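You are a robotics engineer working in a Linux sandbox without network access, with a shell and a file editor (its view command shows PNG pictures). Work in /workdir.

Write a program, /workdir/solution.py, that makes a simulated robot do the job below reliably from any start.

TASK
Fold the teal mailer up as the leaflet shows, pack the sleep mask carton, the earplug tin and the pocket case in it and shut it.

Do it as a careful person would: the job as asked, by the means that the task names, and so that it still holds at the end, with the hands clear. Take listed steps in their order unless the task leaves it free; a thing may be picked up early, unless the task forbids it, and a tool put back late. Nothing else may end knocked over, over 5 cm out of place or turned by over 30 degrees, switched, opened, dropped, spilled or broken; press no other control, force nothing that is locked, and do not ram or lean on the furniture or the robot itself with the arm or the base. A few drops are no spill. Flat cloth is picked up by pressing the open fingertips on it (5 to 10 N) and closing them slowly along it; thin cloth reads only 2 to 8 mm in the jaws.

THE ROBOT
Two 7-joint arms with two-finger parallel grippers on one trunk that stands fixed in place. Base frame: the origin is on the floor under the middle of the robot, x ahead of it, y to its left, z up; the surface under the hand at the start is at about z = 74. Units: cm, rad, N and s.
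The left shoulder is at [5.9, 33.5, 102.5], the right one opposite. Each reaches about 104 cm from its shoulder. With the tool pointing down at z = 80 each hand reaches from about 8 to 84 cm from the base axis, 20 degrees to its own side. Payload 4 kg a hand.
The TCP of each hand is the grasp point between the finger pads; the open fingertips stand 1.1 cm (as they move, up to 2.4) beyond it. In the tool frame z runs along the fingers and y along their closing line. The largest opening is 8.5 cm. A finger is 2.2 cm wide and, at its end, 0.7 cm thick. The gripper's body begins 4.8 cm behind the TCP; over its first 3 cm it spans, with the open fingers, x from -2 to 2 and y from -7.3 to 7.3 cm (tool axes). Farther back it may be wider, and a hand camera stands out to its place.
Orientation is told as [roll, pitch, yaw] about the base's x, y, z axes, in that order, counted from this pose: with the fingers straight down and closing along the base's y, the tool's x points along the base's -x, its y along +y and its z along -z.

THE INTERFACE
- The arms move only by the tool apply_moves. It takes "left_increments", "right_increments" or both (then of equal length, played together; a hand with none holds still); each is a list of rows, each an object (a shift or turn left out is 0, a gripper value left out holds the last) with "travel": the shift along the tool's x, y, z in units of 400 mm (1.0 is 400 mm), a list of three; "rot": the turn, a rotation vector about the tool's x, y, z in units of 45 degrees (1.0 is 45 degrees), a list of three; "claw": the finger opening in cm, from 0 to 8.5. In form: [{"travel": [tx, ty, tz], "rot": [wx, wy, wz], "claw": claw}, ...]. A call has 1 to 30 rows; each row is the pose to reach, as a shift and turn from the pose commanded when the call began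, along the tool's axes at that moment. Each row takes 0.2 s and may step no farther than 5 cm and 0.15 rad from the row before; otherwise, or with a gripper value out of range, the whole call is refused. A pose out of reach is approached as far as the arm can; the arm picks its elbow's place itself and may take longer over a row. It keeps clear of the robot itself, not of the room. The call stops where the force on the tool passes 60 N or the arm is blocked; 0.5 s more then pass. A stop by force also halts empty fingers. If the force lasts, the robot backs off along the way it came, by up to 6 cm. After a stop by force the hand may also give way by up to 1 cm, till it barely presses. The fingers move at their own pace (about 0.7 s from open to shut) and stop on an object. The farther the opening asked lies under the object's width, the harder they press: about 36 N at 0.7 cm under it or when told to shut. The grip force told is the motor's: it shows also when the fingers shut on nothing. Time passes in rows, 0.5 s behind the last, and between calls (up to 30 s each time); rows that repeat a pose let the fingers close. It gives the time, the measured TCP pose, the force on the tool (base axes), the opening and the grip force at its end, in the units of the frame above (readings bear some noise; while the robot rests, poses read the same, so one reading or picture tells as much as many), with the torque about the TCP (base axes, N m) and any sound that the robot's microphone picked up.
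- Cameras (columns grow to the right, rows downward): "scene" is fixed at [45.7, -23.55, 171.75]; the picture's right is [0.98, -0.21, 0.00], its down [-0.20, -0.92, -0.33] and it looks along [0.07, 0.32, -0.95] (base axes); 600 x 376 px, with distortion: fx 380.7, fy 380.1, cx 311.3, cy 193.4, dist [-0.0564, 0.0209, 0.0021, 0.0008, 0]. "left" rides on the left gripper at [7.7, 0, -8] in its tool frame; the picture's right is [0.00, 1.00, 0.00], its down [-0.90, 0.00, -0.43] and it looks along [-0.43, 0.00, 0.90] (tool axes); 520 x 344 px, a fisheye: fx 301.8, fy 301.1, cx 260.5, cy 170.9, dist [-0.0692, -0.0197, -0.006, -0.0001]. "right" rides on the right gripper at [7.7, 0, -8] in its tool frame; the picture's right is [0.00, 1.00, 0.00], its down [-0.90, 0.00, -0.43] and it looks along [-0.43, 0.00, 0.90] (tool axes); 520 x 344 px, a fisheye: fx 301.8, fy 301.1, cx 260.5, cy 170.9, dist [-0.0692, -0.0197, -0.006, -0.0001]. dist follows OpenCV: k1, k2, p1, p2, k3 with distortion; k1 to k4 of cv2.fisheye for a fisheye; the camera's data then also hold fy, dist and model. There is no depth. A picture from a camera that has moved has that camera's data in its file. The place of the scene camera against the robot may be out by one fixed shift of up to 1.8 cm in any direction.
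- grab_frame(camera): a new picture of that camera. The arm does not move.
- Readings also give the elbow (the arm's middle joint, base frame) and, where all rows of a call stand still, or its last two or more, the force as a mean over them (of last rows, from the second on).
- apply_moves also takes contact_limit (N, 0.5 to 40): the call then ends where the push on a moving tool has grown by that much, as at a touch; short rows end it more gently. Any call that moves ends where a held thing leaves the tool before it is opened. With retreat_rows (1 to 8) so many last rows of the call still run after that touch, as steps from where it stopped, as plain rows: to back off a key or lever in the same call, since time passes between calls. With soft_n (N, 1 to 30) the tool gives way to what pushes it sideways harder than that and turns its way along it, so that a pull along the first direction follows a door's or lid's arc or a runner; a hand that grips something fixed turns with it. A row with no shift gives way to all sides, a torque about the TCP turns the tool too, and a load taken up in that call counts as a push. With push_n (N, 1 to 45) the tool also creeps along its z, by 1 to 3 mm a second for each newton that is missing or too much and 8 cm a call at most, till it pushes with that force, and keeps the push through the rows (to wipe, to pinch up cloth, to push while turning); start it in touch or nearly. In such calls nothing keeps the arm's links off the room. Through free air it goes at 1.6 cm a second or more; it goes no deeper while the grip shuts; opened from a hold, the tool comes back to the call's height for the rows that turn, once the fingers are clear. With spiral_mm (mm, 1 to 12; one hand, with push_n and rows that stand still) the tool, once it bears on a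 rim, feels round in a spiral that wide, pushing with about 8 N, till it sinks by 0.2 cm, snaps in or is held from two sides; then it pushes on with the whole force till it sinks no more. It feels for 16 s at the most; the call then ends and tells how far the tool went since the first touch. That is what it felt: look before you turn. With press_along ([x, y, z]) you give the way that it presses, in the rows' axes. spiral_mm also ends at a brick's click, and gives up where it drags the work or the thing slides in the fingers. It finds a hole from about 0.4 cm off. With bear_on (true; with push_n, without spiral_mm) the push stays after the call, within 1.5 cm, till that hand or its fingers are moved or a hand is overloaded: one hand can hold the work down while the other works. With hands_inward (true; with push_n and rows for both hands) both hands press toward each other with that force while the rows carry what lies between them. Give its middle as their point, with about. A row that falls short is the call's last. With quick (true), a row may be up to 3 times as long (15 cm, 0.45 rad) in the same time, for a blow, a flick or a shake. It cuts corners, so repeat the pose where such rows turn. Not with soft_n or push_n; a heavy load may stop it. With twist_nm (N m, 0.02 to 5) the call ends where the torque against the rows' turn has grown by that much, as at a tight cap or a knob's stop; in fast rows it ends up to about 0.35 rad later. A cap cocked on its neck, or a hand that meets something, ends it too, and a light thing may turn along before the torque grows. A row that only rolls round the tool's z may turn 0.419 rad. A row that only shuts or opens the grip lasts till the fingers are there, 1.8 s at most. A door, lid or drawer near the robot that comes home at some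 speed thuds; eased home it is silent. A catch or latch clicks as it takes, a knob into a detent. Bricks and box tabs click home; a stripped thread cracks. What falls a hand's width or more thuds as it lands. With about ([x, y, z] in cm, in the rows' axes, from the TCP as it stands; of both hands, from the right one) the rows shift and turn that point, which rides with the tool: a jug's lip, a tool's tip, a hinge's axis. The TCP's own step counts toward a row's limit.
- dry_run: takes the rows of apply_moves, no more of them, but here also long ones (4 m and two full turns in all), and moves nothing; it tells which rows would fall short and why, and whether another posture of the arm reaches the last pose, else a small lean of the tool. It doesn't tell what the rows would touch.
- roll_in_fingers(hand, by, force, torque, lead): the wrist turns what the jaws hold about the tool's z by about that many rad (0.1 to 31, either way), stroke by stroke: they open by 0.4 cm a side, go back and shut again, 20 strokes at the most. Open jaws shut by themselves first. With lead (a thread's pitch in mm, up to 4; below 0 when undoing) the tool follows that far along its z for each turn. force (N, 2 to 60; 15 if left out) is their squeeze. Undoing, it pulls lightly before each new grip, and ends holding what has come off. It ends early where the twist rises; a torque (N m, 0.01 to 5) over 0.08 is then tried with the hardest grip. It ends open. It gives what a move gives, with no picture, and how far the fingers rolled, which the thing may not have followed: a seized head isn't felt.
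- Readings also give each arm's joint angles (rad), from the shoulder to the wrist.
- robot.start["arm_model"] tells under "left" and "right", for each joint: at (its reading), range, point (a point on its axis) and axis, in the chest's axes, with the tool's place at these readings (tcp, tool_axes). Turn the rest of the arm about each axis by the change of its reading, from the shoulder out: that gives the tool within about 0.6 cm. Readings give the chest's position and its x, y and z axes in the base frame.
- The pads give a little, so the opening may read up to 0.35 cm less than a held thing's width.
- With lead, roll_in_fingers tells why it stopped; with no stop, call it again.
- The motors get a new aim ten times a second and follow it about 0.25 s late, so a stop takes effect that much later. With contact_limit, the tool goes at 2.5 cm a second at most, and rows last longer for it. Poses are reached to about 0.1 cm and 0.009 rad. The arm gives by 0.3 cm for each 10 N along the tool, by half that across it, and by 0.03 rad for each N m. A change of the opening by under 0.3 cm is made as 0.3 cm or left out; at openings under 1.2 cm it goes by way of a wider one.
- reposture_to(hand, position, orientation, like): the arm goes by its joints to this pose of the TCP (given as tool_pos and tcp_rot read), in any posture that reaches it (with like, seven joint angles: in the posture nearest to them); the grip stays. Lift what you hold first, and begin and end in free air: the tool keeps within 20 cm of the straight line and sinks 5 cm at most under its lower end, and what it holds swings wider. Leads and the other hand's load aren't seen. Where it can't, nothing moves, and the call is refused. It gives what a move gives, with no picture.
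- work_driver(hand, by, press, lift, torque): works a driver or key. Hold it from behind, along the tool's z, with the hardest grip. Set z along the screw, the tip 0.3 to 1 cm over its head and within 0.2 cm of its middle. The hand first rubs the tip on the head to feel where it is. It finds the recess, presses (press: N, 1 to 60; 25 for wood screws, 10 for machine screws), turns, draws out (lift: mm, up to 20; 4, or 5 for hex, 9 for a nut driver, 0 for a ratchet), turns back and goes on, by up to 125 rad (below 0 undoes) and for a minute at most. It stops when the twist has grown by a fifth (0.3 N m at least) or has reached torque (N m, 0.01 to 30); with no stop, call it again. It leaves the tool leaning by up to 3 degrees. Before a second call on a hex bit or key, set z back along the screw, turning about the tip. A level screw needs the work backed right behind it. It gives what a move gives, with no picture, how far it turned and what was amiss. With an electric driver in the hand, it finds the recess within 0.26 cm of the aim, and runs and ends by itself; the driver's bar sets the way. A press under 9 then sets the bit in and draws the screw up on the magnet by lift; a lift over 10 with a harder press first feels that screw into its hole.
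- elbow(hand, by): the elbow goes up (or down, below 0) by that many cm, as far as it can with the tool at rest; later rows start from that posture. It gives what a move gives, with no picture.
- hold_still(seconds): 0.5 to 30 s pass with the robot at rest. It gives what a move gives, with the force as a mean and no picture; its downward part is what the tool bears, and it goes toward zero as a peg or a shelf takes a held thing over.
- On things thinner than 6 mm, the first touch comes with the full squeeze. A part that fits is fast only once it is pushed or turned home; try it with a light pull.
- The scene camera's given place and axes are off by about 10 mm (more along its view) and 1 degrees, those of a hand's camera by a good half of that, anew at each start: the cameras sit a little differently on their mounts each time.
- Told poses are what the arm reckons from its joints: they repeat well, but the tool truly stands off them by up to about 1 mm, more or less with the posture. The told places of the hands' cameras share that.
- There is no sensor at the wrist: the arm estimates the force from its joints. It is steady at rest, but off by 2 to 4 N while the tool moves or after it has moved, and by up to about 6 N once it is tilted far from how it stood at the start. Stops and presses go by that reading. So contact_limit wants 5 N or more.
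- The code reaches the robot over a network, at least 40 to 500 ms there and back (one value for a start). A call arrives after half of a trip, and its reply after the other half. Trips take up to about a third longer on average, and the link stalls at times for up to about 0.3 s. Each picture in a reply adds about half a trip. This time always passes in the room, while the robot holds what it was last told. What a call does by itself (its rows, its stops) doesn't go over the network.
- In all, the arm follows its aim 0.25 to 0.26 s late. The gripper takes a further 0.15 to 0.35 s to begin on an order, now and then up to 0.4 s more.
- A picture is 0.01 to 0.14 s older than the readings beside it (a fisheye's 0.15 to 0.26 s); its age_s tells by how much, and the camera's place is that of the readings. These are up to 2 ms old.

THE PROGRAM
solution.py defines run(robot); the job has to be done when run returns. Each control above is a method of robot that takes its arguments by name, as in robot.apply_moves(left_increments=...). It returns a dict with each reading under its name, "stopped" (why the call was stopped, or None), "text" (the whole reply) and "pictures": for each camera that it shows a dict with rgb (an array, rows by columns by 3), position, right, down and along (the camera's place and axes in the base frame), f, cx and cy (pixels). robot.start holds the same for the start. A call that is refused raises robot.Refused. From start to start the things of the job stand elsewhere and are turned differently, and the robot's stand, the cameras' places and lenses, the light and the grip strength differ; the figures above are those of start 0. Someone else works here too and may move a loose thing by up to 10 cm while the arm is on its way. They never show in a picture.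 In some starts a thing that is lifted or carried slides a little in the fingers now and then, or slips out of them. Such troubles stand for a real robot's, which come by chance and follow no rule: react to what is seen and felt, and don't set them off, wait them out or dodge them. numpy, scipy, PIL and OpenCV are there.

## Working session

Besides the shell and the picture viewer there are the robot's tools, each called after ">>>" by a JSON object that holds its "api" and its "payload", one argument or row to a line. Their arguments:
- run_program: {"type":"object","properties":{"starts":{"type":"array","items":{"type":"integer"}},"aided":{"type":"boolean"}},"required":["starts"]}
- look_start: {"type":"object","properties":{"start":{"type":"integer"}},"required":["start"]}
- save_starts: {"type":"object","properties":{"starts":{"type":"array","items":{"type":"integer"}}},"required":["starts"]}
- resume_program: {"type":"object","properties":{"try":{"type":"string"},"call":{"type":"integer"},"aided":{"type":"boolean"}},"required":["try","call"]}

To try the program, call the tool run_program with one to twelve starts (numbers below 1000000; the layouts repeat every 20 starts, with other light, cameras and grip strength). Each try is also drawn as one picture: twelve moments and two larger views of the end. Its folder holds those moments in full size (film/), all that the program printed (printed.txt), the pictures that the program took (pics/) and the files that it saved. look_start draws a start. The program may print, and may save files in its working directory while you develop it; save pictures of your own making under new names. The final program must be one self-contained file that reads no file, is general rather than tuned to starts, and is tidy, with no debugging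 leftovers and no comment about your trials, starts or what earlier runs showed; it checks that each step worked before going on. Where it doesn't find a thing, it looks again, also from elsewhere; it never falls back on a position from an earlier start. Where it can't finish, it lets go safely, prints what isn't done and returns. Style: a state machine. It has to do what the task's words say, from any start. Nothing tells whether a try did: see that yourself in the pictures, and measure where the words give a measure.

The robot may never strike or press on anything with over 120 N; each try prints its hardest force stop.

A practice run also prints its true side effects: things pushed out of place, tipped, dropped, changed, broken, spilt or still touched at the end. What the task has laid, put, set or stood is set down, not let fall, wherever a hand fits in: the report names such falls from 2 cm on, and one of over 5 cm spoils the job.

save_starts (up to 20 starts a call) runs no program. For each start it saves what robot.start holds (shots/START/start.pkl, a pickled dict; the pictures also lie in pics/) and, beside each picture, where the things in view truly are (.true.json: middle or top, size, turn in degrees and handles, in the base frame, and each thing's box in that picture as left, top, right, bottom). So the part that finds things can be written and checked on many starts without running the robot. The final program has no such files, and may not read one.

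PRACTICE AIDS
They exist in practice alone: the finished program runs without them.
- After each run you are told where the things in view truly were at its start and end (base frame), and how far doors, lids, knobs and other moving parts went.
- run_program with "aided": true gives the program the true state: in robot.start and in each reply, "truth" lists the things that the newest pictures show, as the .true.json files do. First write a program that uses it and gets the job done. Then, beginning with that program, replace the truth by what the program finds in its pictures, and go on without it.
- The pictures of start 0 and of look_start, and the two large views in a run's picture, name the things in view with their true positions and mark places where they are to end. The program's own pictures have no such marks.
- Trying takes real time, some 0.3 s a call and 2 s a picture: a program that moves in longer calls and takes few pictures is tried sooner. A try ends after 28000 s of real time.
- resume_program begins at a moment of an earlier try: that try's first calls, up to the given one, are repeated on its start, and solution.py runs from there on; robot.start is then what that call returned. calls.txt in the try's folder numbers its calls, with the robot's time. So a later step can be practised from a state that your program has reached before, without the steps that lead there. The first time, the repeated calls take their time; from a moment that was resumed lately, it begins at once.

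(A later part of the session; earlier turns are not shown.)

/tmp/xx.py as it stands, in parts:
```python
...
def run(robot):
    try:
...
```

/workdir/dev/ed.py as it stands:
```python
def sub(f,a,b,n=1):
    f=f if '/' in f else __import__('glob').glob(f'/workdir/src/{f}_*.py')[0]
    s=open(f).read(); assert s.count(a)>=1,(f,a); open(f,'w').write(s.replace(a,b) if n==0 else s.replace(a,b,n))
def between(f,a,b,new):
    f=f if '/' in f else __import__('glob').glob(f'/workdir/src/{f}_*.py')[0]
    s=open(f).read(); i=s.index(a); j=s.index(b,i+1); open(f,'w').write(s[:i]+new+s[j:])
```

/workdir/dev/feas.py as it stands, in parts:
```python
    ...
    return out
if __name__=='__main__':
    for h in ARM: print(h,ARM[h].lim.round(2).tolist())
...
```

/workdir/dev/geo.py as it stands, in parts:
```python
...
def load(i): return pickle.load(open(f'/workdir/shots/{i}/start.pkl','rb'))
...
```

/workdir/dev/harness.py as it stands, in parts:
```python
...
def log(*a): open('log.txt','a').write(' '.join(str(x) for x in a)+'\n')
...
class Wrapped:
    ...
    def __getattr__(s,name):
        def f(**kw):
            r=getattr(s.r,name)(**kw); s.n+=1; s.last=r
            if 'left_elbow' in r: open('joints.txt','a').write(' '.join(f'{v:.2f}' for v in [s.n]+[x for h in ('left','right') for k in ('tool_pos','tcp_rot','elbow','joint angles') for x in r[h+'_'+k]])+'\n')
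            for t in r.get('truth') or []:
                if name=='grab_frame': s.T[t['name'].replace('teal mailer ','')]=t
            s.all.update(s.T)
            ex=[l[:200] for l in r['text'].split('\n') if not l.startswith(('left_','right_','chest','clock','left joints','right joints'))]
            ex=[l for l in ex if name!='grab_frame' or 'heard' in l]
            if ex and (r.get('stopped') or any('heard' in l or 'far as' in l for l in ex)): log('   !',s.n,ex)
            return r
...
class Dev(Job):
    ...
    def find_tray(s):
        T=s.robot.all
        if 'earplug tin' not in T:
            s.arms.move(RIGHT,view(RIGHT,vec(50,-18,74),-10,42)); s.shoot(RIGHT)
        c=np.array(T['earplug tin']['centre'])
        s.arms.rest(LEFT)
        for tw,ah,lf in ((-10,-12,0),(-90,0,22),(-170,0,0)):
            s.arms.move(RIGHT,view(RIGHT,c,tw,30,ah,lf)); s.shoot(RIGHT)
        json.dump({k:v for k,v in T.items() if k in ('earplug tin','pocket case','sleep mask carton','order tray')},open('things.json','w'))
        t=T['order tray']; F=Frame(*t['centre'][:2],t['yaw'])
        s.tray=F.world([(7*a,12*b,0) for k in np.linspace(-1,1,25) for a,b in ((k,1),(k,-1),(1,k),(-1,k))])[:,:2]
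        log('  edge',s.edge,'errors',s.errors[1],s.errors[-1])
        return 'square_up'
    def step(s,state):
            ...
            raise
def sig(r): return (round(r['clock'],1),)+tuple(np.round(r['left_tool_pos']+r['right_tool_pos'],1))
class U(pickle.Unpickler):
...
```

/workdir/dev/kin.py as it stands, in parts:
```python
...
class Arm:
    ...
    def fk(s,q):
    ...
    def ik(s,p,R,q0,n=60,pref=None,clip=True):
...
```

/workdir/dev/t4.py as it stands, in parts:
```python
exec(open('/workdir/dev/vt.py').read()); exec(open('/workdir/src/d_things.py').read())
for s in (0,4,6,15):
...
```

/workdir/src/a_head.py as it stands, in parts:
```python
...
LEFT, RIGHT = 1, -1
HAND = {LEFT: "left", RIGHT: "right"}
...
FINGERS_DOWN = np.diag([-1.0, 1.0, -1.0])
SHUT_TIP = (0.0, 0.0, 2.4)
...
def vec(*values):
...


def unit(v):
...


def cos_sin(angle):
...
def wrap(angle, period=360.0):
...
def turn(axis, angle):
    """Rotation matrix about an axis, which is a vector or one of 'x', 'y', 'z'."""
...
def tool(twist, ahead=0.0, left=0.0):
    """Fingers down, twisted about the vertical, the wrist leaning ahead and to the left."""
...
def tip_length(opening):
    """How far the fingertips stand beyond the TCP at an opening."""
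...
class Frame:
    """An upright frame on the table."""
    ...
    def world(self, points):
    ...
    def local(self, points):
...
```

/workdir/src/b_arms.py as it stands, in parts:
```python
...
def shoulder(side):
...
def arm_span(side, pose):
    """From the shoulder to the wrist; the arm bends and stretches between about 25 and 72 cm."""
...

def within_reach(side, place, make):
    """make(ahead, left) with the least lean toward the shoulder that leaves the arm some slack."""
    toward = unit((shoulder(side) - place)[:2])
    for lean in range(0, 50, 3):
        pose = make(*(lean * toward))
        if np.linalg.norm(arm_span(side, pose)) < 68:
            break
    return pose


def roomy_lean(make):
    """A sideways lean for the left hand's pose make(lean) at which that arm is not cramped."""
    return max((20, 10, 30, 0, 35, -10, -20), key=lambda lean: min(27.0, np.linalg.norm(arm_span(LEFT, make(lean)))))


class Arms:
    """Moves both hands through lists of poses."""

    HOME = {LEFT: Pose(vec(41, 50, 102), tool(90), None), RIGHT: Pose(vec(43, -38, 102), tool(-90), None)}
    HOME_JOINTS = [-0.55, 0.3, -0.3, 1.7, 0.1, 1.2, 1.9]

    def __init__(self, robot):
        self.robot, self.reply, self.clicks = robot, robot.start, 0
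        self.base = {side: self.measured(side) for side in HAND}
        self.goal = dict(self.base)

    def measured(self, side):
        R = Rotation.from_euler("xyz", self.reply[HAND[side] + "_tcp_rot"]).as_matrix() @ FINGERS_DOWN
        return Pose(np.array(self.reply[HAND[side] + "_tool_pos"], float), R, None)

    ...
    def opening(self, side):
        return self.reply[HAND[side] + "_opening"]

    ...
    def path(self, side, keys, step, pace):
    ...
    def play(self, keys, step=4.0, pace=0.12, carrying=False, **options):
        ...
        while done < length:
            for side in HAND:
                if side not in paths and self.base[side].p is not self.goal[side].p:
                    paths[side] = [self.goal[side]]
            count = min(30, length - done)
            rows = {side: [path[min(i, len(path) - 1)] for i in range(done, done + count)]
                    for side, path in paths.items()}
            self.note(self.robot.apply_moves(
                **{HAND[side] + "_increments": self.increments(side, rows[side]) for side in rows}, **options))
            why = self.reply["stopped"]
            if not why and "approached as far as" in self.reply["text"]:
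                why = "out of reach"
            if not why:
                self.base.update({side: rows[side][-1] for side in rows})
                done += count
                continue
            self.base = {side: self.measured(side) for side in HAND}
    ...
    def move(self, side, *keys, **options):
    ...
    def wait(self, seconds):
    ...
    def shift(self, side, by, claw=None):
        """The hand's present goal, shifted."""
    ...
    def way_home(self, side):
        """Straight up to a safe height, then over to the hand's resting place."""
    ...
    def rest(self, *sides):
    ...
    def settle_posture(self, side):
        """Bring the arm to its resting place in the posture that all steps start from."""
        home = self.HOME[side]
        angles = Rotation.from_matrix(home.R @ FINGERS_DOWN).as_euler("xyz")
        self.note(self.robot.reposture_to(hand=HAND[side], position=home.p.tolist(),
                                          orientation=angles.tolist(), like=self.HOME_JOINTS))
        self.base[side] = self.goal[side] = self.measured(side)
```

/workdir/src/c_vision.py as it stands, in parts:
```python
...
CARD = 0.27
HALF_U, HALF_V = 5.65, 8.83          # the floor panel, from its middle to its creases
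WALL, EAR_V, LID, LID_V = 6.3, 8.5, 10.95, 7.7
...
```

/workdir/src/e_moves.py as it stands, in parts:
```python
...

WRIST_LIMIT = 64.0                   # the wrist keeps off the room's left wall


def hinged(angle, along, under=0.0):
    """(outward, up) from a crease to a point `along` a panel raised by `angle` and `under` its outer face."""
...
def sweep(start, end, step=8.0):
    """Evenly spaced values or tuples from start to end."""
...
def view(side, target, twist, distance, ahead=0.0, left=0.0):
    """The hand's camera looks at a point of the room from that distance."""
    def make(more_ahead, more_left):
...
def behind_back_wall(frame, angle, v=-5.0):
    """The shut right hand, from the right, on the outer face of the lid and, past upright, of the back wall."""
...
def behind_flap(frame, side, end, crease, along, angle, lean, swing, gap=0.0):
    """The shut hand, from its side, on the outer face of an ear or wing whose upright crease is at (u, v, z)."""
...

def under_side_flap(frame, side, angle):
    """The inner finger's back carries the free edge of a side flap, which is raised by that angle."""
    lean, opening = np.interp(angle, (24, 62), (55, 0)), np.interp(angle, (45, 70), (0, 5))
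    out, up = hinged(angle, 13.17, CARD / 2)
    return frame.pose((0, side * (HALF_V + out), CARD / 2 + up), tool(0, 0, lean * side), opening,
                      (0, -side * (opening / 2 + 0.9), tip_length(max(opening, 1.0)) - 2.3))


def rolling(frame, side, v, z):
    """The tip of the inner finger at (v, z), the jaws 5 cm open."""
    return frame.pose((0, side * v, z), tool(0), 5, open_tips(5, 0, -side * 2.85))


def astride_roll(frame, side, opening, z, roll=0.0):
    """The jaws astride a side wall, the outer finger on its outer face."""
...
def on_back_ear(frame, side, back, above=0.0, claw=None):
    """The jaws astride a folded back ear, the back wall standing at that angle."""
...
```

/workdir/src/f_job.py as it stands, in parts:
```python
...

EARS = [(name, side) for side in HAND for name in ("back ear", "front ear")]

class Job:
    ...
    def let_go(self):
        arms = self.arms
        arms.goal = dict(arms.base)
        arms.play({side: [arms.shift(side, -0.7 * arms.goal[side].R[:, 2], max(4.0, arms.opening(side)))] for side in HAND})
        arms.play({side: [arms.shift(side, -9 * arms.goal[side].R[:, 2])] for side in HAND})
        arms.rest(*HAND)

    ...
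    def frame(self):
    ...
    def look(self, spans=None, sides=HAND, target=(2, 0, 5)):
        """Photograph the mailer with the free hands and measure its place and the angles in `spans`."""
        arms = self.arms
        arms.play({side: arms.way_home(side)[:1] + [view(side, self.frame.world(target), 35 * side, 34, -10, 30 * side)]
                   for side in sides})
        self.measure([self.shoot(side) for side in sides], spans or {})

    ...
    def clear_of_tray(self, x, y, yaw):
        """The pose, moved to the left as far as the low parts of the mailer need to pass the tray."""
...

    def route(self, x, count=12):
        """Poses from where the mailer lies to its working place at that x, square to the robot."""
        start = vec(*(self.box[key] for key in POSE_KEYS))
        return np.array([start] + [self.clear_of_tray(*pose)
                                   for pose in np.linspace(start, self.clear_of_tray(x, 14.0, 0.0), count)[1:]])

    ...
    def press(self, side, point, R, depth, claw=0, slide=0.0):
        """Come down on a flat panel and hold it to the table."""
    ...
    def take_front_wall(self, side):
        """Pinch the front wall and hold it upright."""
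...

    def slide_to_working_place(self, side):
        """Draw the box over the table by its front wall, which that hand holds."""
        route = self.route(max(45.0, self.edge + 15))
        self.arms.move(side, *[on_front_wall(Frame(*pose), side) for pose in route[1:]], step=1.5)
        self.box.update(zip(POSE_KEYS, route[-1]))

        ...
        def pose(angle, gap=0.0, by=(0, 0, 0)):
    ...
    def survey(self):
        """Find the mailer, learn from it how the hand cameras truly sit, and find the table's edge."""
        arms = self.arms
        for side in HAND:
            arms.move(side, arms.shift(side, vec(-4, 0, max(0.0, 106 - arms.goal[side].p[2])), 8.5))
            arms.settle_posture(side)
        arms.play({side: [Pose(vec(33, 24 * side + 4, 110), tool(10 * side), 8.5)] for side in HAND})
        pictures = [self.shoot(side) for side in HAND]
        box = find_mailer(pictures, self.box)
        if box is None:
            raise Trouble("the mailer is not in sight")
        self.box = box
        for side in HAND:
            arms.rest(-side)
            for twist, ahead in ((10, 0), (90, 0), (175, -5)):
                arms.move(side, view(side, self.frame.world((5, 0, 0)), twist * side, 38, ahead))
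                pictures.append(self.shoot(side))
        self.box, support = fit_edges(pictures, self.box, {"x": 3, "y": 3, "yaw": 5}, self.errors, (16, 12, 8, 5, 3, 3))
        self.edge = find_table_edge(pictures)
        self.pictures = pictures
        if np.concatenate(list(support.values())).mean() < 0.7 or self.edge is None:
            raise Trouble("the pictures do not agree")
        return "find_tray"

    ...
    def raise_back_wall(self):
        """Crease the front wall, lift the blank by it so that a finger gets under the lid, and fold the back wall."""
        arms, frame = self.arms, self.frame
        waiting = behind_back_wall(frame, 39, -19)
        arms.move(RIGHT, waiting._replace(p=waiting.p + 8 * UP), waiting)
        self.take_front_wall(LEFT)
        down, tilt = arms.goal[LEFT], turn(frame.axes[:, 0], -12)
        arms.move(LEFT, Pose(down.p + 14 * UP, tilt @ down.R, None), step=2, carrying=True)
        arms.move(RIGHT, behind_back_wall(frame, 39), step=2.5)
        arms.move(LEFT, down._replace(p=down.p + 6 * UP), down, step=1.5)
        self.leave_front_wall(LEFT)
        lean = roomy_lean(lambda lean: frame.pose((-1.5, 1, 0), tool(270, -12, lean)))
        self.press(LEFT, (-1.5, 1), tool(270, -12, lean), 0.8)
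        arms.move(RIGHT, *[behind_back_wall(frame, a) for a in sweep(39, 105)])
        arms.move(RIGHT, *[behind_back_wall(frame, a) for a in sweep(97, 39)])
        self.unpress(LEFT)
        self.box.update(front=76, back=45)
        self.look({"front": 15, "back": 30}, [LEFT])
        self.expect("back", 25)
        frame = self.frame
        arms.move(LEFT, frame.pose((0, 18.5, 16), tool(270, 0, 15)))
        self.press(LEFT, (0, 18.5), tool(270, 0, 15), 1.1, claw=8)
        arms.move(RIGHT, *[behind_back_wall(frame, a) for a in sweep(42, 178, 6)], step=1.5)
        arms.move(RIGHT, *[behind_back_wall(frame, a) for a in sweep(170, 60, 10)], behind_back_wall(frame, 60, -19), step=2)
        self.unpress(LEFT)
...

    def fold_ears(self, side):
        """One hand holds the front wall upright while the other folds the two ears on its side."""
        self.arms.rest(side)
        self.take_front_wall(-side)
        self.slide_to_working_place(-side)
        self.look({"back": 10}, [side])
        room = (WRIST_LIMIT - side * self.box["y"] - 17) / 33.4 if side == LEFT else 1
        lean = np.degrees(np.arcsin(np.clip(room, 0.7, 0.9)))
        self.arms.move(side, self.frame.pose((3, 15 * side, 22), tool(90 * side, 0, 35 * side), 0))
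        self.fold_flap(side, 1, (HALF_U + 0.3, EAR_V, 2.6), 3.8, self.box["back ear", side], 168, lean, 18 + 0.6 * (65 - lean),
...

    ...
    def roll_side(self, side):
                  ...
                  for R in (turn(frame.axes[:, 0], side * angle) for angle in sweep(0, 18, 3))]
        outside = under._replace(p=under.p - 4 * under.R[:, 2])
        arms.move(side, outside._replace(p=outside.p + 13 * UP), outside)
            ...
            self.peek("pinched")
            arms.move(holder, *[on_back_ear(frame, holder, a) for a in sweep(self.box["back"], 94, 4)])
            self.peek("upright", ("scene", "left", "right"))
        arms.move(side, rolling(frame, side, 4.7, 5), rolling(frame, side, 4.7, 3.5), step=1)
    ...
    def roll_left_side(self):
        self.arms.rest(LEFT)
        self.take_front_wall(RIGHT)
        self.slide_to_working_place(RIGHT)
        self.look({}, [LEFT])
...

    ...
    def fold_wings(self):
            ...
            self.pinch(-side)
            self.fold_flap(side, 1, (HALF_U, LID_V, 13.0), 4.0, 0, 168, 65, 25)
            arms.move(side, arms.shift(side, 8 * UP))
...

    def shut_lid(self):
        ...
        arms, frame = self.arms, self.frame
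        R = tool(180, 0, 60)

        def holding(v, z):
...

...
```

```bash
cd /workdir; cat > /tmp/e.py <<'EOF'
exec(open('/workdir/dev/ed.py').read())
sub('f','''for a in sweep(self.box["back"], 94, 4)])
''','''for a in sweep(self.box["back"], 95, 4)])
            arms.move(holder, on_back_ear(frame, holder, 91))
''')
between('f','        room = (WRIST_LIMIT','        self.arms.move(side, self.frame.pose((3, 15 * side','''        lean = 45 if side == LEFT else 64
''')
sub('e','''WRIST_LIMIT = 64.0                   # the wrist keeps off the room's left wall


''','')
sub('f','''        lean = roomy_lean(lambda lean: frame.pose((-1.5, 1, 0), tool(270, -12, lean)))
        self.press(LEFT, (-1.5, 1), tool(270, -12, lean), 0.8)
        arms.move(RIGHT, *[behind_back_wall(frame, a) for a in sweep(39, 105)])
        arms.move(RIGHT, *[behind_back_wall(frame, a) for a in sweep(97, 39)])
''','''        lean = roomy_lean(lambda lean: frame.pose((-0.2, 1, 0), tool(270, -8, lean)))
        self.press(LEFT, (-0.2, 1), tool(270, -8, lean), 0.8)
        arms.move(RIGHT, *[behind_back_wall(frame, a) for a in sweep(39, 97)])
        arms.wait(4)
        arms.move(RIGHT, *[behind_back_wall(frame, a) for a in sweep(90, 39)])
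''')
between('b','def within_reach','def roomy_lean','''def within_reach(side, place, make):
    """make(ahead, left) with the least lean toward or away from the shoulder that leaves the arm some slack."""
    toward = unit((shoulder(side) - place)[:2])
    poses = [make(*(lean * toward)) for lean in sorted(range(-24, 50, 3), key=abs)]
    return min(poses, key=lambda pose: max(20.0, abs(np.linalg.norm(arm_span(side, pose)) - 48)))


''')
EOF
python3 /tmp/e.py; cat > dev/mock.py <<'EOF'
import sys,os,json,glob
sys.path.insert(0,'/workdir/dev')
from kin import ARM
src=''.join(open(f).read() for f in sorted(glob.glob('/workdir/src/[a-f]_*.py')))
exec(compile(src,'src','exec'))
def segd(a,b,c,d):
    t=np.linspace(0,1,6)[:,None]; return np.linalg.norm((a+(b-a)*t)[:,None]-(c+(d-c)*t)[None],axis=2).min()
class Mock:
    class Refused(Exception): pass
    def __init__(s):
        s.P={h:Arms.HOME[h][:2] for h in HAND}; s.o={1:8.5,-1:8.5}; s.t=0; s.n=0; s.trace=[]; s.q={}; s.state=''
        for h in HAND: s.q[h]=ARM[HAND[h]].ik(*s.P[h],Arms.HOME_JOINTS)[0]
        s.start=s.reply()
    def reply(s):
        r=dict(stopped=None,text='heard: click',clock=s.t); s.n+=1
        for h,n in HAND.items():
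            r[n+'_tool_pos']=list(s.P[h][0]); r[n+'_tcp_rot']=list(Rotation.from_matrix(s.P[h][1]@FINGERS_DOWN).as_euler('xyz')); r[n+'_opening']=max(s.o[h],getattr(s,'held',0.27)); r[n+'_force']=[0,0,15]
            r[n+'_elbow']=ARM[n].fk(s.q[h])[2][3]
        return r
    def apply_moves(s,**kw):
        n=0; base=dict(s.P)
        for i in range(30):
            err={1:0,-1:0}
            for h,nm in HAND.items():
                rows=kw.get(nm+'_increments')
                if not rows or i>=len(rows): continue
                assert len(rows)<=30; r=rows[i]; p,R=base[h]; n=i+1
                q=p+R@np.array(r['travel'])*40; Q=R@Rotation.from_rotvec(np.array(r['rot'])*np.pi/4).as_matrix()
                assert np.linalg.norm(q-s.P[h][0])<=5 and Rotation.from_matrix(s.P[h][1].T@Q).magnitude()<=0.15,(q-s.P[h][0],Rotation.from_matrix(s.P[h][1].T@Q).magnitude())
                s.P[h]=(q,Q); s.o[h]=r.get('claw',s.o[h])
                s.q[h],err[h],_=ARM[nm].ik(q,Q,s.q[h],n=30)
            if n==i+1: s.trace.append((s.state,dict(s.P),dict(s.q),err,s.n))
        s.t+=0.2*n+0.7; return s.reply()
    def reposture_to(s,hand,position,orientation,like):
        h=1 if hand=='left' else -1; R=Rotation.from_euler('xyz',orientation).as_matrix()@FINGERS_DOWN
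        s.P[h]=(np.array(position),R); s.q[h]=ARM[hand].ik(*s.P[h],like)[0]; return s.reply()
    def hold_still(s,seconds): s.t+=seconds; return s.reply()
class M(Job):
    def shoot(s,side): return None
    def measure(s,*a,**k): pass
    def peek(s,*a): pass
    def step(s,st): s.robot.state=st; return super().step(st)
    def verify(s,*a,**k): pass
def layout(n):
    T={}
    for f in glob.glob(f'/workdir/shots/{n}/pics/*.true.json'):
        d=json.load(open(f)); d=d if isinstance(d,list) else d.get('things',d)
        T.update({t['name']:t for t in d})
    return T
def one(arg):
    n,edge=arg; T=layout(n); m=T['teal mailer']
    r=Mock(); j=M(r); j.box.update(x=m['centre'][0],y=m['centre'][1],yaw=wrap(m['yaw']+90)); j.edge=edge or float(np.clip(m['centre'][0]-16,19,32))
    t=T.get('order tray') or T['earplug tin']; F=Frame(*t['centre'][:2],t['yaw']+(0 if 'order tray' in T else 10))
    j.tray=F.world([(7*a,12*b,0) for k in np.linspace(-1,1,25) for a,b in ((k,1),(k,-1),(1,k),(-1,k))])[:,:2]
    if os.path.exists('/workdir/dev/mock_things.py'): exec(open('/workdir/dev/mock_things.py').read(),globals(),locals())
    j.run('square_up'); W={}
    for st,P,q,err,k in r.trace:
        J={h:np.vstack([ARM[HAND[h]].fk(q[h])[2],P[h][0]-6*P[h][1][:,2]]) for h in HAND}
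        links={h:[(J[h][a],J[h][b]) for a,b in ((1,3),(3,5),(5,7))] for h in HAND}
        d=[segd(*a,*b) for a in links[1] for b in links[-1]]
        W.setdefault(st,[]).append([err[1],err[-1],max(J[1][3][1],J[1][5][1]),min(d[:-1]),d[-1],q[1][3],q[-1][3],k])
    out=f'{n} e{j.edge:.0f} end({j.box["x"]:.0f},{j.box["y"]:.0f}) t{r.t:.0f}:'
    for st,a in W.items():
        a=np.array(a); f=[]
        if a[:,0].max()>0.1: f.append(f'Lerr{a[:,0].max():.1f}@{a[a[:,0].argmax(),7]:.0f}')
        if a[:,1].max()>0.1: f.append(f'Rerr{a[:,1].max():.1f}@{a[a[:,1].argmax(),7]:.0f}')
        if a[:,2].max()>59: f.append(f'y{a[:,2].max():.0f}')
        if a[:,3].min()<17: f.append(f'arms{a[:,3].min():.0f}@{a[a[:,3].argmin(),7]:.0f}')
        if a[:,5].max()>2.47: f.append(f'Lq4={a[:,5].max():.2f}')
        if f: out+=f' [{st} '+' '.join(f)+']'
    return out
if __name__=='__main__':
    from multiprocessing import Pool
    ns=eval(sys.argv[1]) if len(sys.argv)>1 else range(20)
    E={0:32,1:None,2:22,4:22,6:19}
    with Pool(os.cpu_count()) as p:
        for o in p.imap(one,[(n,E.get(n)) for n in ns]): print(o,flush=True)
EOF
nproc; ls shots/0 shots/0/pics; grep -h edge runs/072*/log.txt | cut -c1-14; time OMP_NUM_THREADS=1 python3 dev/mock.py
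```

```text
2
shots/0:
pics
start.pkl

shots/0/pics:
000_left.json
000_left.png
000_left.true.json
000_right.json
000_right.png
000_right.true.json
000_scene.json
000_scene.png
000_scene.true.json
  edge 32.0 er
  edge 22.25 e
  edge 22.0 er
  edge 32.0 er
  edge 22.0 er
  edge 27.25 e
  edge 22.25 e
  edge 27.0 er
0 e32 end(47,14) t462: [raise_front_wall Lerr2.0@21 arms12@11] [raise_back_wall Lerr0.5@48] [fold_left_ears Lerr0.6@59] [roll_right_side arms17@84] [roll_left_side y74] [fold_wings Rerr0.2@145 y71] [shut_lid y62]
1 e23 end(45,14) t476: [square_up Lerr0.2@1] [raise_front_wall Lerr1.2@27 arms12@20] [raise_back_wall Lerr0.6@54] [fold_left_ears y64] [roll_right_side y61 arms17@90] [roll_left_side y74] [fold_wings Rerr0.3@151 y71] [shut_lid y63]
2 e22 end(45,14) t466: [square_up Lerr0.8@7] [raise_front_wall Lerr5.4@21 arms15@14] [raise_back_wall Lerr1.3@23 y70] [fold_left_ears y72] [fold_right_ears y70] [roll_right_side y71 arms17@84] [roll_left_side y71] [fold_wings Rerr0.3@145 y70] [shut_lid y72]
3 e32 end(47,14) t465: [raise_front_wall Lerr2.2@21 arms12@11] [raise_back_wall Lerr0.5@48] [fold_left_ears Lerr0.6@59] [roll_right_side arms17@84] [roll_left_side y74] [fold_wings Rerr0.2@145 y71] [shut_lid y62]
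4 e22 end(45,14) t464: [square_up Lerr0.8@7] [raise_front_wall Lerr5.3@21 arms15@14] [raise_back_wall Lerr1.2@23 y70] [fold_left_ears y71] [fold_right_ears y66] [roll_right_side y68 arms17@84] [roll_left_side y70] [fold_wings Rerr0.3@145 y69] [shut_lid y72]
5 e31 end(46,14) t488: [raise_front_wall Lerr1.3@33 arms11@23] [raise_back_wall Lerr0.7@60] [fold_left_ears Lerr1.1@71] [roll_right_side arms17@96] [roll_left_side y64] [fold_wings Rerr0.2@157]
6 e19 end(45,14) t464: [square_up Lerr0.3@7] [raise_front_wall Lerr0.5@21 arms9@14] [raise_back_wall Lerr1.2@48] [fold_left_ears y67] [roll_right_side y62 arms17@84] [roll_left_side y74] [fold_wings y71] [shut_lid y63]
7 e27 end(45,14) t474: [square_up Lerr0.7@13] [raise_front_wall Lerr1.7@27 arms14@20] [raise_back_wall Lerr2.2@54] [fold_left_ears Lerr1.3@55 y66] [roll_right_side arms17@90] [roll_left_side y74] [fold_wings Rerr0.3@151 y71] [shut_lid y63]
8 e21 end(45,14) t464: [square_up Lerr1.9@7] [raise_front_wall Lerr5.8@21 arms15@14] [raise_back_wall Lerr1.7@23 y70] [fold_left_ears y72] [fold_right_ears y68] [roll_right_side y69 arms17@84] [roll_left_side y70] [fold_wings Rerr0.3@145 y69] [shut_lid y72]
9 e24 end(45,14) t463: [square_up Lerr0.5@7] [raise_front_wall Lerr0.5@21 arms11@18] [raise_back_wall Lerr0.6@48] [fold_left_ears y65] [roll_right_side y60 arms17@84] [roll_left_side y74] [fold_wings Rerr0.3@145 y71] [shut_lid y63]
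10 e32 end(47,15) t466: [raise_front_wall Lerr2.4@21 arms6@18] [fold_left_ears y66] [roll_right_side arms17@84] [roll_left_side y74] [fold_wings y71] [shut_lid y63]
11 e32 end(47,14) t462: [raise_front_wall Lerr2.4@21 arms11@11] [raise_back_wall Lerr0.5@48] [fold_left_ears Lerr0.6@59] [roll_right_side arms17@84] [roll_left_side y74] [fold_wings Rerr0.2@145 y71] [shut_lid y62]
12 e24 end(45,14) t463: [square_up Lerr0.9@7] [raise_front_wall Lerr0.6@21 arms12@14] [raise_back_wall Lerr0.8@48] [fold_left_ears y65] [roll_right_side y61 arms17@84] [roll_left_side y74] [fold_wings Rerr0.3@145 y71] [shut_lid y63]
13 e28 end(45,14) t477: [square_up y61] [raise_front_wall Lerr0.6@27 arms11@17] [raise_back_wall Lerr0.6@54] [fold_left_ears y65] [roll_right_side arms17@90] [roll_left_side y74] [fold_wings Rerr0.3@151 y71] [shut_lid y63]
14 e32 end(47,14) t475: [raise_front_wall Lerr2.3@27 arms11@17] [raise_back_wall Lerr0.6@54] [fold_left_ears Lerr0.6@65] [roll_right_side arms17@90] [roll_left_side y74] [fold_wings Rerr0.2@151 y71] [shut_lid y62]
15 e23 end(45,14) t465: [square_up Lerr1.1@7] [raise_front_wall Lerr4.9@21 arms15@14] [raise_back_wall Lerr4.8@48] [fold_left_ears Lerr4.5@49 y65] [roll_right_side arms17@84] [roll_left_side y74] [fold_wings Rerr0.3@145 y71] [shut_lid y63]
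16 e24 end(45,14) t475: [square_up Lerr0.1@1] [raise_front_wall Lerr4.2@27 arms14@20] [raise_back_wall Lerr2.5@54 Rerr1.2@28] [fold_left_ears y63] [roll_right_side y60 arms17@90] [roll_left_side y74] [fold_wings Rerr0.3@151 y71] [shut_lid y63]
17 e28 end(45,14) t463: [square_up Lerr0.2@7] [raise_front_wall Lerr0.7@21 arms11@11] [raise_back_wall Lerr0.6@48] [fold_left_ears y65] [roll_right_side arms17@84] [roll_left_side y74] [fold_wings Rerr0.3@145 y71] [shut_lid y63]
18 e21 end(45,14) t463: [square_up Lerr2.0@7] [raise_front_wall Lerr6.1@21 arms15@14] [raise_back_wall Lerr2.0@23 y70] [fold_left_ears y71] [fold_right_ears y66] [roll_right_side y68 arms17@84] [roll_left_side y70] [fold_wings Rerr0.3@145 y69] [shut_lid y72]
19 e26 end(45,14) t462: [square_up Lerr0.9@7] [raise_front_wall Lerr2.1@21 arms14@14] [raise_back_wall Lerr2.5@48] [fold_left_ears Lerr1.5@49 y66] [roll_right_side arms17@84] [roll_left_side y74] [fold_wings Rerr0.3@145 y71] [shut_lid y63]src:181: UserWarning: Gimbal lock detected. Setting third angle to zero since it is not possible to uniquely determine all angles.
src:181: UserWarning: Gimbal lock detected. Setting third angle to zero since it is not possible to uniquely determine all angles.

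real	0m22.844s
user	0m44.852s
sys	0m0.071s
```

```bash
cd /workdir; cat >> dev/kin.py <<'EOF'
def track(A,p,R,q0,g=0.0,gu=0.0,W=None,n=12):
    q=np.array(q0,float); lo,hi=A.lim[:,0],A.lim[:,1]; W=np.ones(7) if W is None else np.array(W,float)
    for k in range(n):
        t,Q,P,X=A.fk(q); e=np.r_[(p-t)/30,Rot.from_matrix(R@Q.T).as_rotvec()]
        if k and np.linalg.norm(e)<2e-4: break
        J=np.vstack([np.cross(X,t-P).T/30,X.T]); w=W.copy()
        for _ in range(3):
            Ji=(w[:,None]*J.T)@np.linalg.inv((J*w)@J.T+1e-5*np.eye(6)); d=Ji@e
            if k==0:
                up=np.r_[np.cross(X[:3],P[3]-P[:3])[:,2]/30,0,0,0,0]; x=(q-(lo+hi)/2)/((hi-lo)/2)
                d=d+(np.eye(7)-Ji@J)@(w*(-g*x**3+gu*up))
            bad=((q+d>hi)|(q+d<lo))&(w>1e-3)
            if not bad.any(): break
            w[bad]=1e-4
        q=np.clip(q+d*min(1,0.4/max(abs(d).max(),1e-9)),lo,hi)
    t,Q,P,X=A.fk(q)
    return q,np.linalg.norm(p-t)+30*Rot.from_matrix(R@Q.T).magnitude(),P
EOF
sed -i 's/from kin import ARM/from kin import ARM,track\nG=[0.0,0.0]/; s/ARM\[nm\].ik(q,Q,s.q\[h\],n=30)/track(ARM[nm],q,Q,s.q[h],*G)/' dev/mock.py
cat > /tmp/k3.py <<'EOF'
import sys,re,warnings; warnings.simplefilter('ignore'); sys.path.insert(0,'/workdir/dev')
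import mock; from mock import *
np.set_printoptions(precision=1,suppress=True,linewidth=200)
L=[l for l in open('/workdir/runs/073_start3/log.txt')]
blocks=''.join(L).split('== ')[1:]
real={i:np.array([[float(x) for x in re.search(r'\[(.*?)\]',l).group(1).split()] for l in b.strip().split('\n') if '!' not in l]) for i,b in enumerate(blocks)}
for g in ((0,0),(0.02,0),(0.05,0),(0,0.03),(0,0.1),(0.02,0.03),(0.05,0.05),(0.1,0.1)):
    mock.G[:]=g; out=[]
    for i,(roll,lean) in ((0,(0,64)),(1,(-30,64)),(3,(0,48))):
        r=Mock(); r.q[1]=ARM['left'].ik(*r.P[1],[-0.68,0.24,-0.28,1.68,0.08,1.23,1.95])[0]; arms=Arms(r); F=Frame(45,14,0); E=[]
        show=lambda: E.append(r.reply()['left_elbow'])
        show(); arms.move(LEFT,view(LEFT,F.world((2,0,5)),35,34,-10,30)); show()
        arms.move(LEFT,F.pose((3,15,22),tool(90,0,35),0)); show()
        for a in (-12,70,168,50):
            p=behind_flap(F,1,1,(HALF_U+0.3,EAR_V,2.6),3.8,a,lean,18); arms.move(LEFT,F.pose(F.local(p.p+p.R@vec(*SHUT_TIP)),p.R@turn('z',roll),0)); show()
        for a in (-30,162):
            p=behind_flap(F,1,-1,(HALF_U,EAR_V,3),3.6,a,lean,0); arms.move(LEFT,F.pose(F.local(p.p+p.R@vec(*SHUT_TIP)),p.R@turn('z',roll),0)); show()
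        arms.move(LEFT,arms.way_home(LEFT)[0]); show(); arms.move(LEFT,view(LEFT,F.world((2,0,5)),35,34,-10,30)); show()
        out.append(np.array(E)[:,1]-real[i][:,1])
    print(g,np.sqrt(np.mean(np.square(out))).round(2),out[0],out[1][[3,5,9]])
EOF
python3 /tmp/k3.py
```

```text
(0, 0) 0.66 [-0.   0.2  0.5  0.5  0.3 -0.1 -0.4 -0.8 -0.9 -1.2 -0.8] [0.1 0.8 0.6]
(0.02, 0) 1.48 [-0.   0.3  0.9  1.2  1.2  1.   0.7  0.5  0.6  1.   1.7] [0.8 2.1 2.1]
(0.05, 0) 3.21 [-0.   0.6  1.6  2.2  2.3  2.1  2.2  2.2  2.5  4.2  6.4] [1.8 3.7 4.1]
(0, 0.03) 1.03 [-0.   0.2  0.4  0.1 -0.3 -1.1 -1.4 -2.  -2.3 -3.1 -2.4] [-0.3 -0.4 -1. ]
(0, 0.1) 2.49 [-0.   0.1  0.  -0.8 -1.5 -3.6 -3.5 -4.5 -5.3 -6.4 -2.8] [-1.2 -2.9 -3.6]
(0.02, 0.03) 0.78 [-0.   0.3  0.8  0.7  0.6  0.1 -0.3 -0.7 -0.7 -1.2 -0.7] [0.4 0.9 0.3]
(0.05, 0.05) 1.43 [-0.   0.5  1.3  1.4  1.3  1.   0.6  0.3  0.4  0.4  1.1] [1.  1.9 1.1]
(0.1, 0.1) 2.14 [-0.   0.8  2.   2.1  2.1  1.7  1.3  1.   1.2  1.4  2.4] [1.7 2.5 1.1]
```

```bash
cd /workdir; sed -i '1a import warnings; warnings.simplefilter("ignore")' dev/mock.py; sed -i 's/E={0:32,1:None,2:22,4:22,6:19}/E={0:32,1:22,2:22,3:32,4:22,5:27,6:19,8:22,9:27}/' dev/mock.py; time OMP_NUM_THREADS=1 python3 dev/mock.py "[0,1,2,4,5,6,7,8,9,10,15,16,18,19]"
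```

```text
0 e32 end(47,14) t462: [raise_front_wall y62 arms12@11] [raise_back_wall y62] [fold_left_ears y65] [roll_right_side y60 arms17@86] [roll_left_side y74] [fold_wings y71] [shut_lid y63]
1 e22 end(45,14) t476: [raise_front_wall arms12@20] [raise_back_wall y72] [fold_left_ears y72] [fold_right_ears y67] [roll_right_side y68 arms17@92] [roll_left_side y70] [fold_wings y69] [shut_lid y72]
2 e22 end(45,14) t466: [raise_front_wall Lerr4.3@21 arms16@14] [fold_left_ears y65] [roll_right_side y62 arms17@86] [roll_left_side y74] [fold_wings y71] [shut_lid y63]
4 e22 end(45,14) t464: [raise_front_wall Lerr4.3@21 arms16@14] [fold_left_ears y64] [roll_right_side y61 arms17@86] [roll_left_side y74] [fold_wings y72] [shut_lid y64]
5 e27 end(45,14) t488: [raise_front_wall arms15@26] [fold_left_ears y65] [roll_right_side arms17@98] [roll_left_side y74] [fold_wings y71] [shut_lid y63]
6 e19 end(45,14) t464: [raise_front_wall arms10@14] [fold_left_ears y67] [roll_right_side y63 arms17@86] [roll_left_side y74] [fold_wings y71] [shut_lid y63]
7 e27 end(45,14) t474: [raise_front_wall arms14@20] [fold_left_ears y64] [roll_right_side arms17@92] [roll_left_side y74] [fold_wings y71] [shut_lid y63]
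8 e22 end(45,14) t464: [raise_front_wall Lerr4.3@21 arms16@14] [fold_left_ears y64] [roll_right_side y62 arms17@86] [roll_left_side y74] [fold_wings y71] [shut_lid y64]
9 e27 end(45,14) t463: [raise_front_wall arms10@11] [fold_left_ears y65] [roll_right_side arms17@86] [roll_left_side y74] [fold_wings y71] [shut_lid y63]
10 e32 end(47,15) t466: [raise_front_wall Lerr3.3@21 y70 arms6@18] [raise_back_wall y70] [fold_left_ears y74] [fold_right_ears y69] [roll_right_side y69 arms17@86] [roll_left_side y74] [fold_wings y73] [shut_lid y67]
15 e23 end(45,14) t465: [raise_front_wall Lerr3.9@21 arms15@14] [fold_left_ears y65] [roll_right_side y62 arms17@86] [roll_left_side y74] [fold_wings y71] [shut_lid y63]
16 e24 end(45,14) t475: [raise_front_wall arms15@20] [raise_back_wall y59] [fold_left_ears y63] [roll_right_side y60 arms17@92] [roll_left_side y74] [fold_wings y71] [shut_lid y63]
18 e21 end(45,14) t463: [raise_front_wall arms16@14] [raise_back_wall y60] [fold_left_ears y67] [roll_right_side arms17@86] [roll_left_side y74] [fold_wings y71] [shut_lid y63]
19 e26 end(45,14) t462: [raise_front_wall arms15@14] [fold_left_ears y64] [roll_right_side arms17@86] [roll_left_side y74] [fold_wings y71] [shut_lid y63]
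real	0m15.742s
user	0m30.702s
sys	0m0.056s
```

```bash
cd /workdir; cat > /tmp/k4.py <<'EOF'
import sys,warnings; warnings.simplefilter('ignore'); sys.path.insert(0,'/workdir/dev')
from mock import *
np.set_printoptions(precision=1,suppress=True,linewidth=200)
A=ARM['left']
def postures(p,R,n=50):
    out=[]; rng=np.random.default_rng(0)
    for k in range(n):
        q0=np.array([-0.55,0.6,-0.3,1.7,0.1,1.0,2.3])+rng.normal(size=7)*[0.6,0.3,0.7,0.3,0.7,0.3,0.5]
        q,e,P=track(A,p,R,np.clip(q0,A.lim[:,0],A.lim[:,1]),n=40)
        if e<0.1 and q[1]>0 and q[5]>0 and q[6]>0: out.append(np.r_[P[3],q])
    out=np.array(out); return out[np.argsort(out[:,1])] if len(out) else np.zeros((1,10))
for x,y,yaw in ((45,14,0),(50,14,20),(52,14,35),(45,6,0),(50,6,20)):
    F=Frame(x,y,yaw); print(x,y,yaw)
    for a in (24,45,62,82):
        ps=under_side_flap(F,1,a)
        if a==24: ps=ps._replace(p=ps.p-4*ps.R[:,2])
        o=postures(ps.p,ps.R); print('  ',a,'wrist',ps.p-31*ps.R[:,2],'min elbow',o[0])
EOF
python3 /tmp/k4.py
```

```text
45 14 0
   24 wrist [45.  64.2 98.8] min elbow [20.6 64.6 78.9 -1.1  2.2 -2.4  1.6  1.3  1.9  2.6]
   45 wrist [ 45.   46.  111.3] min elbow [ 23.9  57.9 131.3  -0.9   0.8  -0.9   1.9   0.3   0.7   3.1]
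   62 wrist [ 45.   31.7 116.7] min elbow [ 24.4  34.5 140.3  -0.1   0.5  -0.1   2.    0.1   0.7   3. ]
   82 wrist [ 45.   28.2 118. ] min elbow [ 23.5  30.8 140.7   0.2   0.4   0.    2.   -0.    0.8   3.1]
50 14 20
   24 wrist [32.8 61.2 98.8] min elbow [ 9.5 67.6 78.7 -1.4  2.2 -2.1  2.   1.3  1.6  2.3]
   45 wrist [ 39.   44.1 111.3] min elbow [ 22.   52.2 136.3  -0.8   0.6  -0.7   2.1  -0.    0.4   3.1]
   62 wrist [ 43.9  30.7 116.7] min elbow [ 23.5  26.4 140.2   0.4   0.5   0.5   2.   -0.3   0.7   3. ]
   82 wrist [ 45.1  27.3 118. ] min elbow [ 22.9  22.  139.4   0.6   0.5   0.7   2.   -0.4   0.8   3.1]
52 14 35
   24 wrist [23.2 55.1 98.8] min elbow [ 1.8 68.2 79.8 -1.6  2.2 -1.9  2.4  1.5  1.3  1.9]
   45 wrist [ 33.6  40.2 111.3] min elbow [ 20.8  48.2 138.8  -0.8   0.5  -0.7   2.3  -0.3   0.2   3.1]
   62 wrist [ 41.8  28.5 116.7] min elbow [ 21.8  18.3 138.6   0.8   0.5   0.9   2.1  -0.6   0.8   3. ]
   82 wrist [ 43.9  25.6 118. ] min elbow [ 21.5  14.1 136.8   0.9   0.6   1.1   2.   -0.7   0.9   3. ]
45 6 0
   24 wrist [45.  56.2 98.8] min elbow [22.1 63.6 78.5 -1.   2.2 -2.2  1.8  1.3  1.7  2.4]
   45 wrist [ 45.   38.  111.3] min elbow [ 27.5  50.9 133.9  -0.7   0.7  -0.8   2.    0.1   0.6   3.1]
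   62 wrist [ 45.   23.7 116.7] min elbow [ 24.2  27.2 140.    0.3   0.5   0.1   1.9  -0.1   0.7   3. ]
   82 wrist [ 45.   20.2 118. ] min elbow [ 23.1  24.5 140.    0.5   0.5   0.2   1.9  -0.2   0.8   3. ]
50 6 20
   24 wrist [32.8 53.2 98.8] min elbow [12.1 68.7 80.9 -1.4  2.1 -1.9  2.2  1.4  1.3  2.1]
   45 wrist [ 39.   36.1 111.3] min elbow [ 25.2  46.  137.6  -0.6   0.6  -0.6   2.2  -0.2   0.3   3. ]
   62 wrist [ 43.9  22.7 116.7] min elbow [ 22.   19.2 138.9   0.7   0.5   0.7   2.   -0.4   0.8   3. ]
   82 wrist [ 45.1  19.3 118. ] min elbow [ 21.3  17.2 138.3   0.8   0.5   0.7   1.9  -0.5   0.9   2.9]
```

```bash
cd /workdir; cat > /tmp/e.py <<'EOF'
exec(open('/workdir/dev/ed.py').read())
between('e','def under_side_flap','def rolling','''def under_side_flap(frame, side, angle):
    """The inner finger's back carries the free edge of a side flap, which is raised by that angle.

    The left hand is rolled while it leans, or its elbow would swing out to the room's wall.
    """
    lean, opening = np.interp(angle, (24, 62), (52, 0)), np.interp(angle, (45, 70), (0, 5))
    twist = np.interp(angle, (24, 42, 60), (60, 30, 0)) if side == LEFT else 0.0
    (out, up), (c, s) = hinged(angle, 13.17, CARD / 2), cos_sin(twist)
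    back = (opening / 2 + 0.9) * c + 1.1 * s
    return frame.pose((0, side * (HALF_V + out), CARD / 2 + up), tool(twist, 0, lean * side), opening,
                      (back * s, -side * back * c, tip_length(max(opening, 1.0)) - 2.3))


''')
sub('f','view(side, self.frame.world(target), 35 * side, 34, -10, 30 * side)','view(side, self.frame.world(target), 55 * side, 34, -10, 30 * side)')
sub('f','''        lean = 45 if side == LEFT else 64
''','''        lean = SIDE_LEAN[side]
''')
sub('f','4.0, 0, 168, 65, 25)','4.0, 0, 168, SIDE_LEAN[side], 25 + 0.6 * (65 - SIDE_LEAN[side]))')
sub('f','EARS = [','SIDE_LEAN = {LEFT: 45, RIGHT: 64}    # the left elbow has to keep off the room\'s wall\nEARS = [')
sub('f','        self.arms.rest(side)\n        self.take_front_wall(-side)','        self.arms.settle_posture(side)\n        self.take_front_wall(-side)')
sub('f','        self.arms.rest(LEFT)\n        self.take_front_wall(RIGHT)\n        self.slide_to_working_place(RIGHT)','        self.arms.settle_posture(LEFT)\n        self.take_front_wall(RIGHT)\n        self.slide_to_working_place(RIGHT, 10.0)')
sub('f','def slide_to_working_place(self, side):','def slide_to_working_place(self, side, y=14.0):')
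sub('f','self.route(max(45.0, self.edge + 15))','self.route(max(45.0, self.edge + 15), y)')
sub('f','def route(self, x, count=12):','def route(self, x, y=14.0, count=12):')
sub('f','self.clear_of_tray(x, 14.0, 0.0)','self.clear_of_tray(x, y, 0.0)')
sub('f','''            arms.move(side, arms.shift(side, vec(-4, 0, max(0.0, 106 - arms.goal[side].p[2])), 8.5))
            arms.settle_posture(side)''','''            arms.move(side, arms.shift(side, vec(-4, 0, max(0.0, 106 - arms.goal[side].p[2])), 8.5))
            arms.settle_posture(side)''')
sub('b','''        home = self.HOME[side]
''','''        self.rest(side)
        home = self.HOME[side]
''')
sub('b','[-0.55, 0.3, -0.3, 1.7, 0.1, 1.2, 1.9]','[-0.35, 0.25, 0.1, 1.7, 0.0, 1.2, 2.0]')
sub('f','''        arms = self.arms
        for side in HAND:
            frame, wing''','''        arms = self.arms
        arms.settle_posture(LEFT)
        for side in HAND:
            frame, wing''')
sub('f','''        R = tool(180, 0, 60)
''','''        arms.settle_posture(LEFT)
        R = tool(180, 0, 60)
''')
sub('f','outside = under._replace(p=under.p - 4 * under.R[:, 2])','outside = under._replace(p=under.p - 3.5 * under.R[:, 2])')
sub('dev/mock.py',"f.append(f'y{a[:,2].max():.0f}')","f.append(f'y{a[:,2].max():.0f}@{a[a[:,2].argmax(),7]-a[0,7]:.0f}')")
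sub('dev/mock.py',"@{a[a[:,0].argmax(),7]:.0f}","@{a[a[:,0].argmax(),7]-a[0,7]:.0f}")
sub('dev/mock.py',"@{a[a[:,1].argmax(),7]:.0f}","@{a[a[:,1].argmax(),7]-a[0,7]:.0f}")
sub('dev/mock.py',"if a[:,3].min()<17: f.append(f'arms{a[:,3].min():.0f}@{a[a[:,3].argmin(),7]:.0f}')","if a[:,3].min()<15: f.append(f'arms{a[:,3].min():.0f}@{a[a[:,3].argmin(),7]-a[0,7]:.0f}')")
EOF
python3 /tmp/e.py; python3 - <<'EOF'
import sys; sys.path.insert(0,'/workdir/dev')
from mock import *
F=Frame()
for a in (24,42):
  for s in (1,-1):
    p=under_side_flap(F,s,a); out,up=hinged(a,13.17,CARD/2); d=F.world((0,s*(HALF_V+out),CARD/2+up))-(p.p+p.R[:,2]*(tip_length(1)-2.3)); print(a,s,d.round(2))
EOF
OMP_NUM_THREADS=1 python3 dev/mock.py "[0,1,2,5,6,7,9,10,15,16,18,19]"
```

```text
24 1 [ 0.   -0.86  1.11]
24 -1 [0.   0.55 0.71]
42 1 [-0.   -1.18  0.61]
42 -1 [0.   0.8  0.41]
0 e32 end(47,10) t452: [raise_front_wall arms9@3] [fold_left_ears y67@8] [roll_left_side y59@6]
1 e22 end(45,10) t466: [raise_front_wall arms11@6] [fold_left_ears y68@8] [roll_left_side y59@6]
2 e22 end(45,10) t456: [raise_front_wall arms12@3] [roll_left_side y59@6]
5 e27 end(45,10) t478: [raise_front_wall arms8@3] [roll_left_side y59@6]
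6 e19 end(45,13) t455: [raise_front_wall arms9@6] [fold_left_ears y65@8] [roll_left_side y62@6]
7 e27 end(45,10) t465: [raise_front_wall arms7@3] [roll_left_side y59@6]
9 e27 end(45,10) t453: [raise_front_wall arms6@3] [fold_left_ears y61@8] [roll_left_side y59@6]
10 e32 end(47,15) t457: [raise_front_wall Lerr3.1@13 arms3@10] [fold_left_ears y66@8] [roll_left_side y64@6] [shut_lid y60@2]
15 e23 end(45,10) t456: [raise_front_wall arms10@3] [raise_back_wall Lerr18.7@16 y70@20] [fold_left_ears Lerr34.6@0 y67@0] [roll_left_side y59@6]
16 e24 end(45,10) t465: [raise_front_wall arms9@3] [roll_left_side y59@6]
18 e21 end(45,10) t453: [raise_front_wall arms12@3] [roll_left_side y59@6]
19 e26 end(45,10) t453: [raise_front_wall arms7@3] [roll_left_side y59@6]
```

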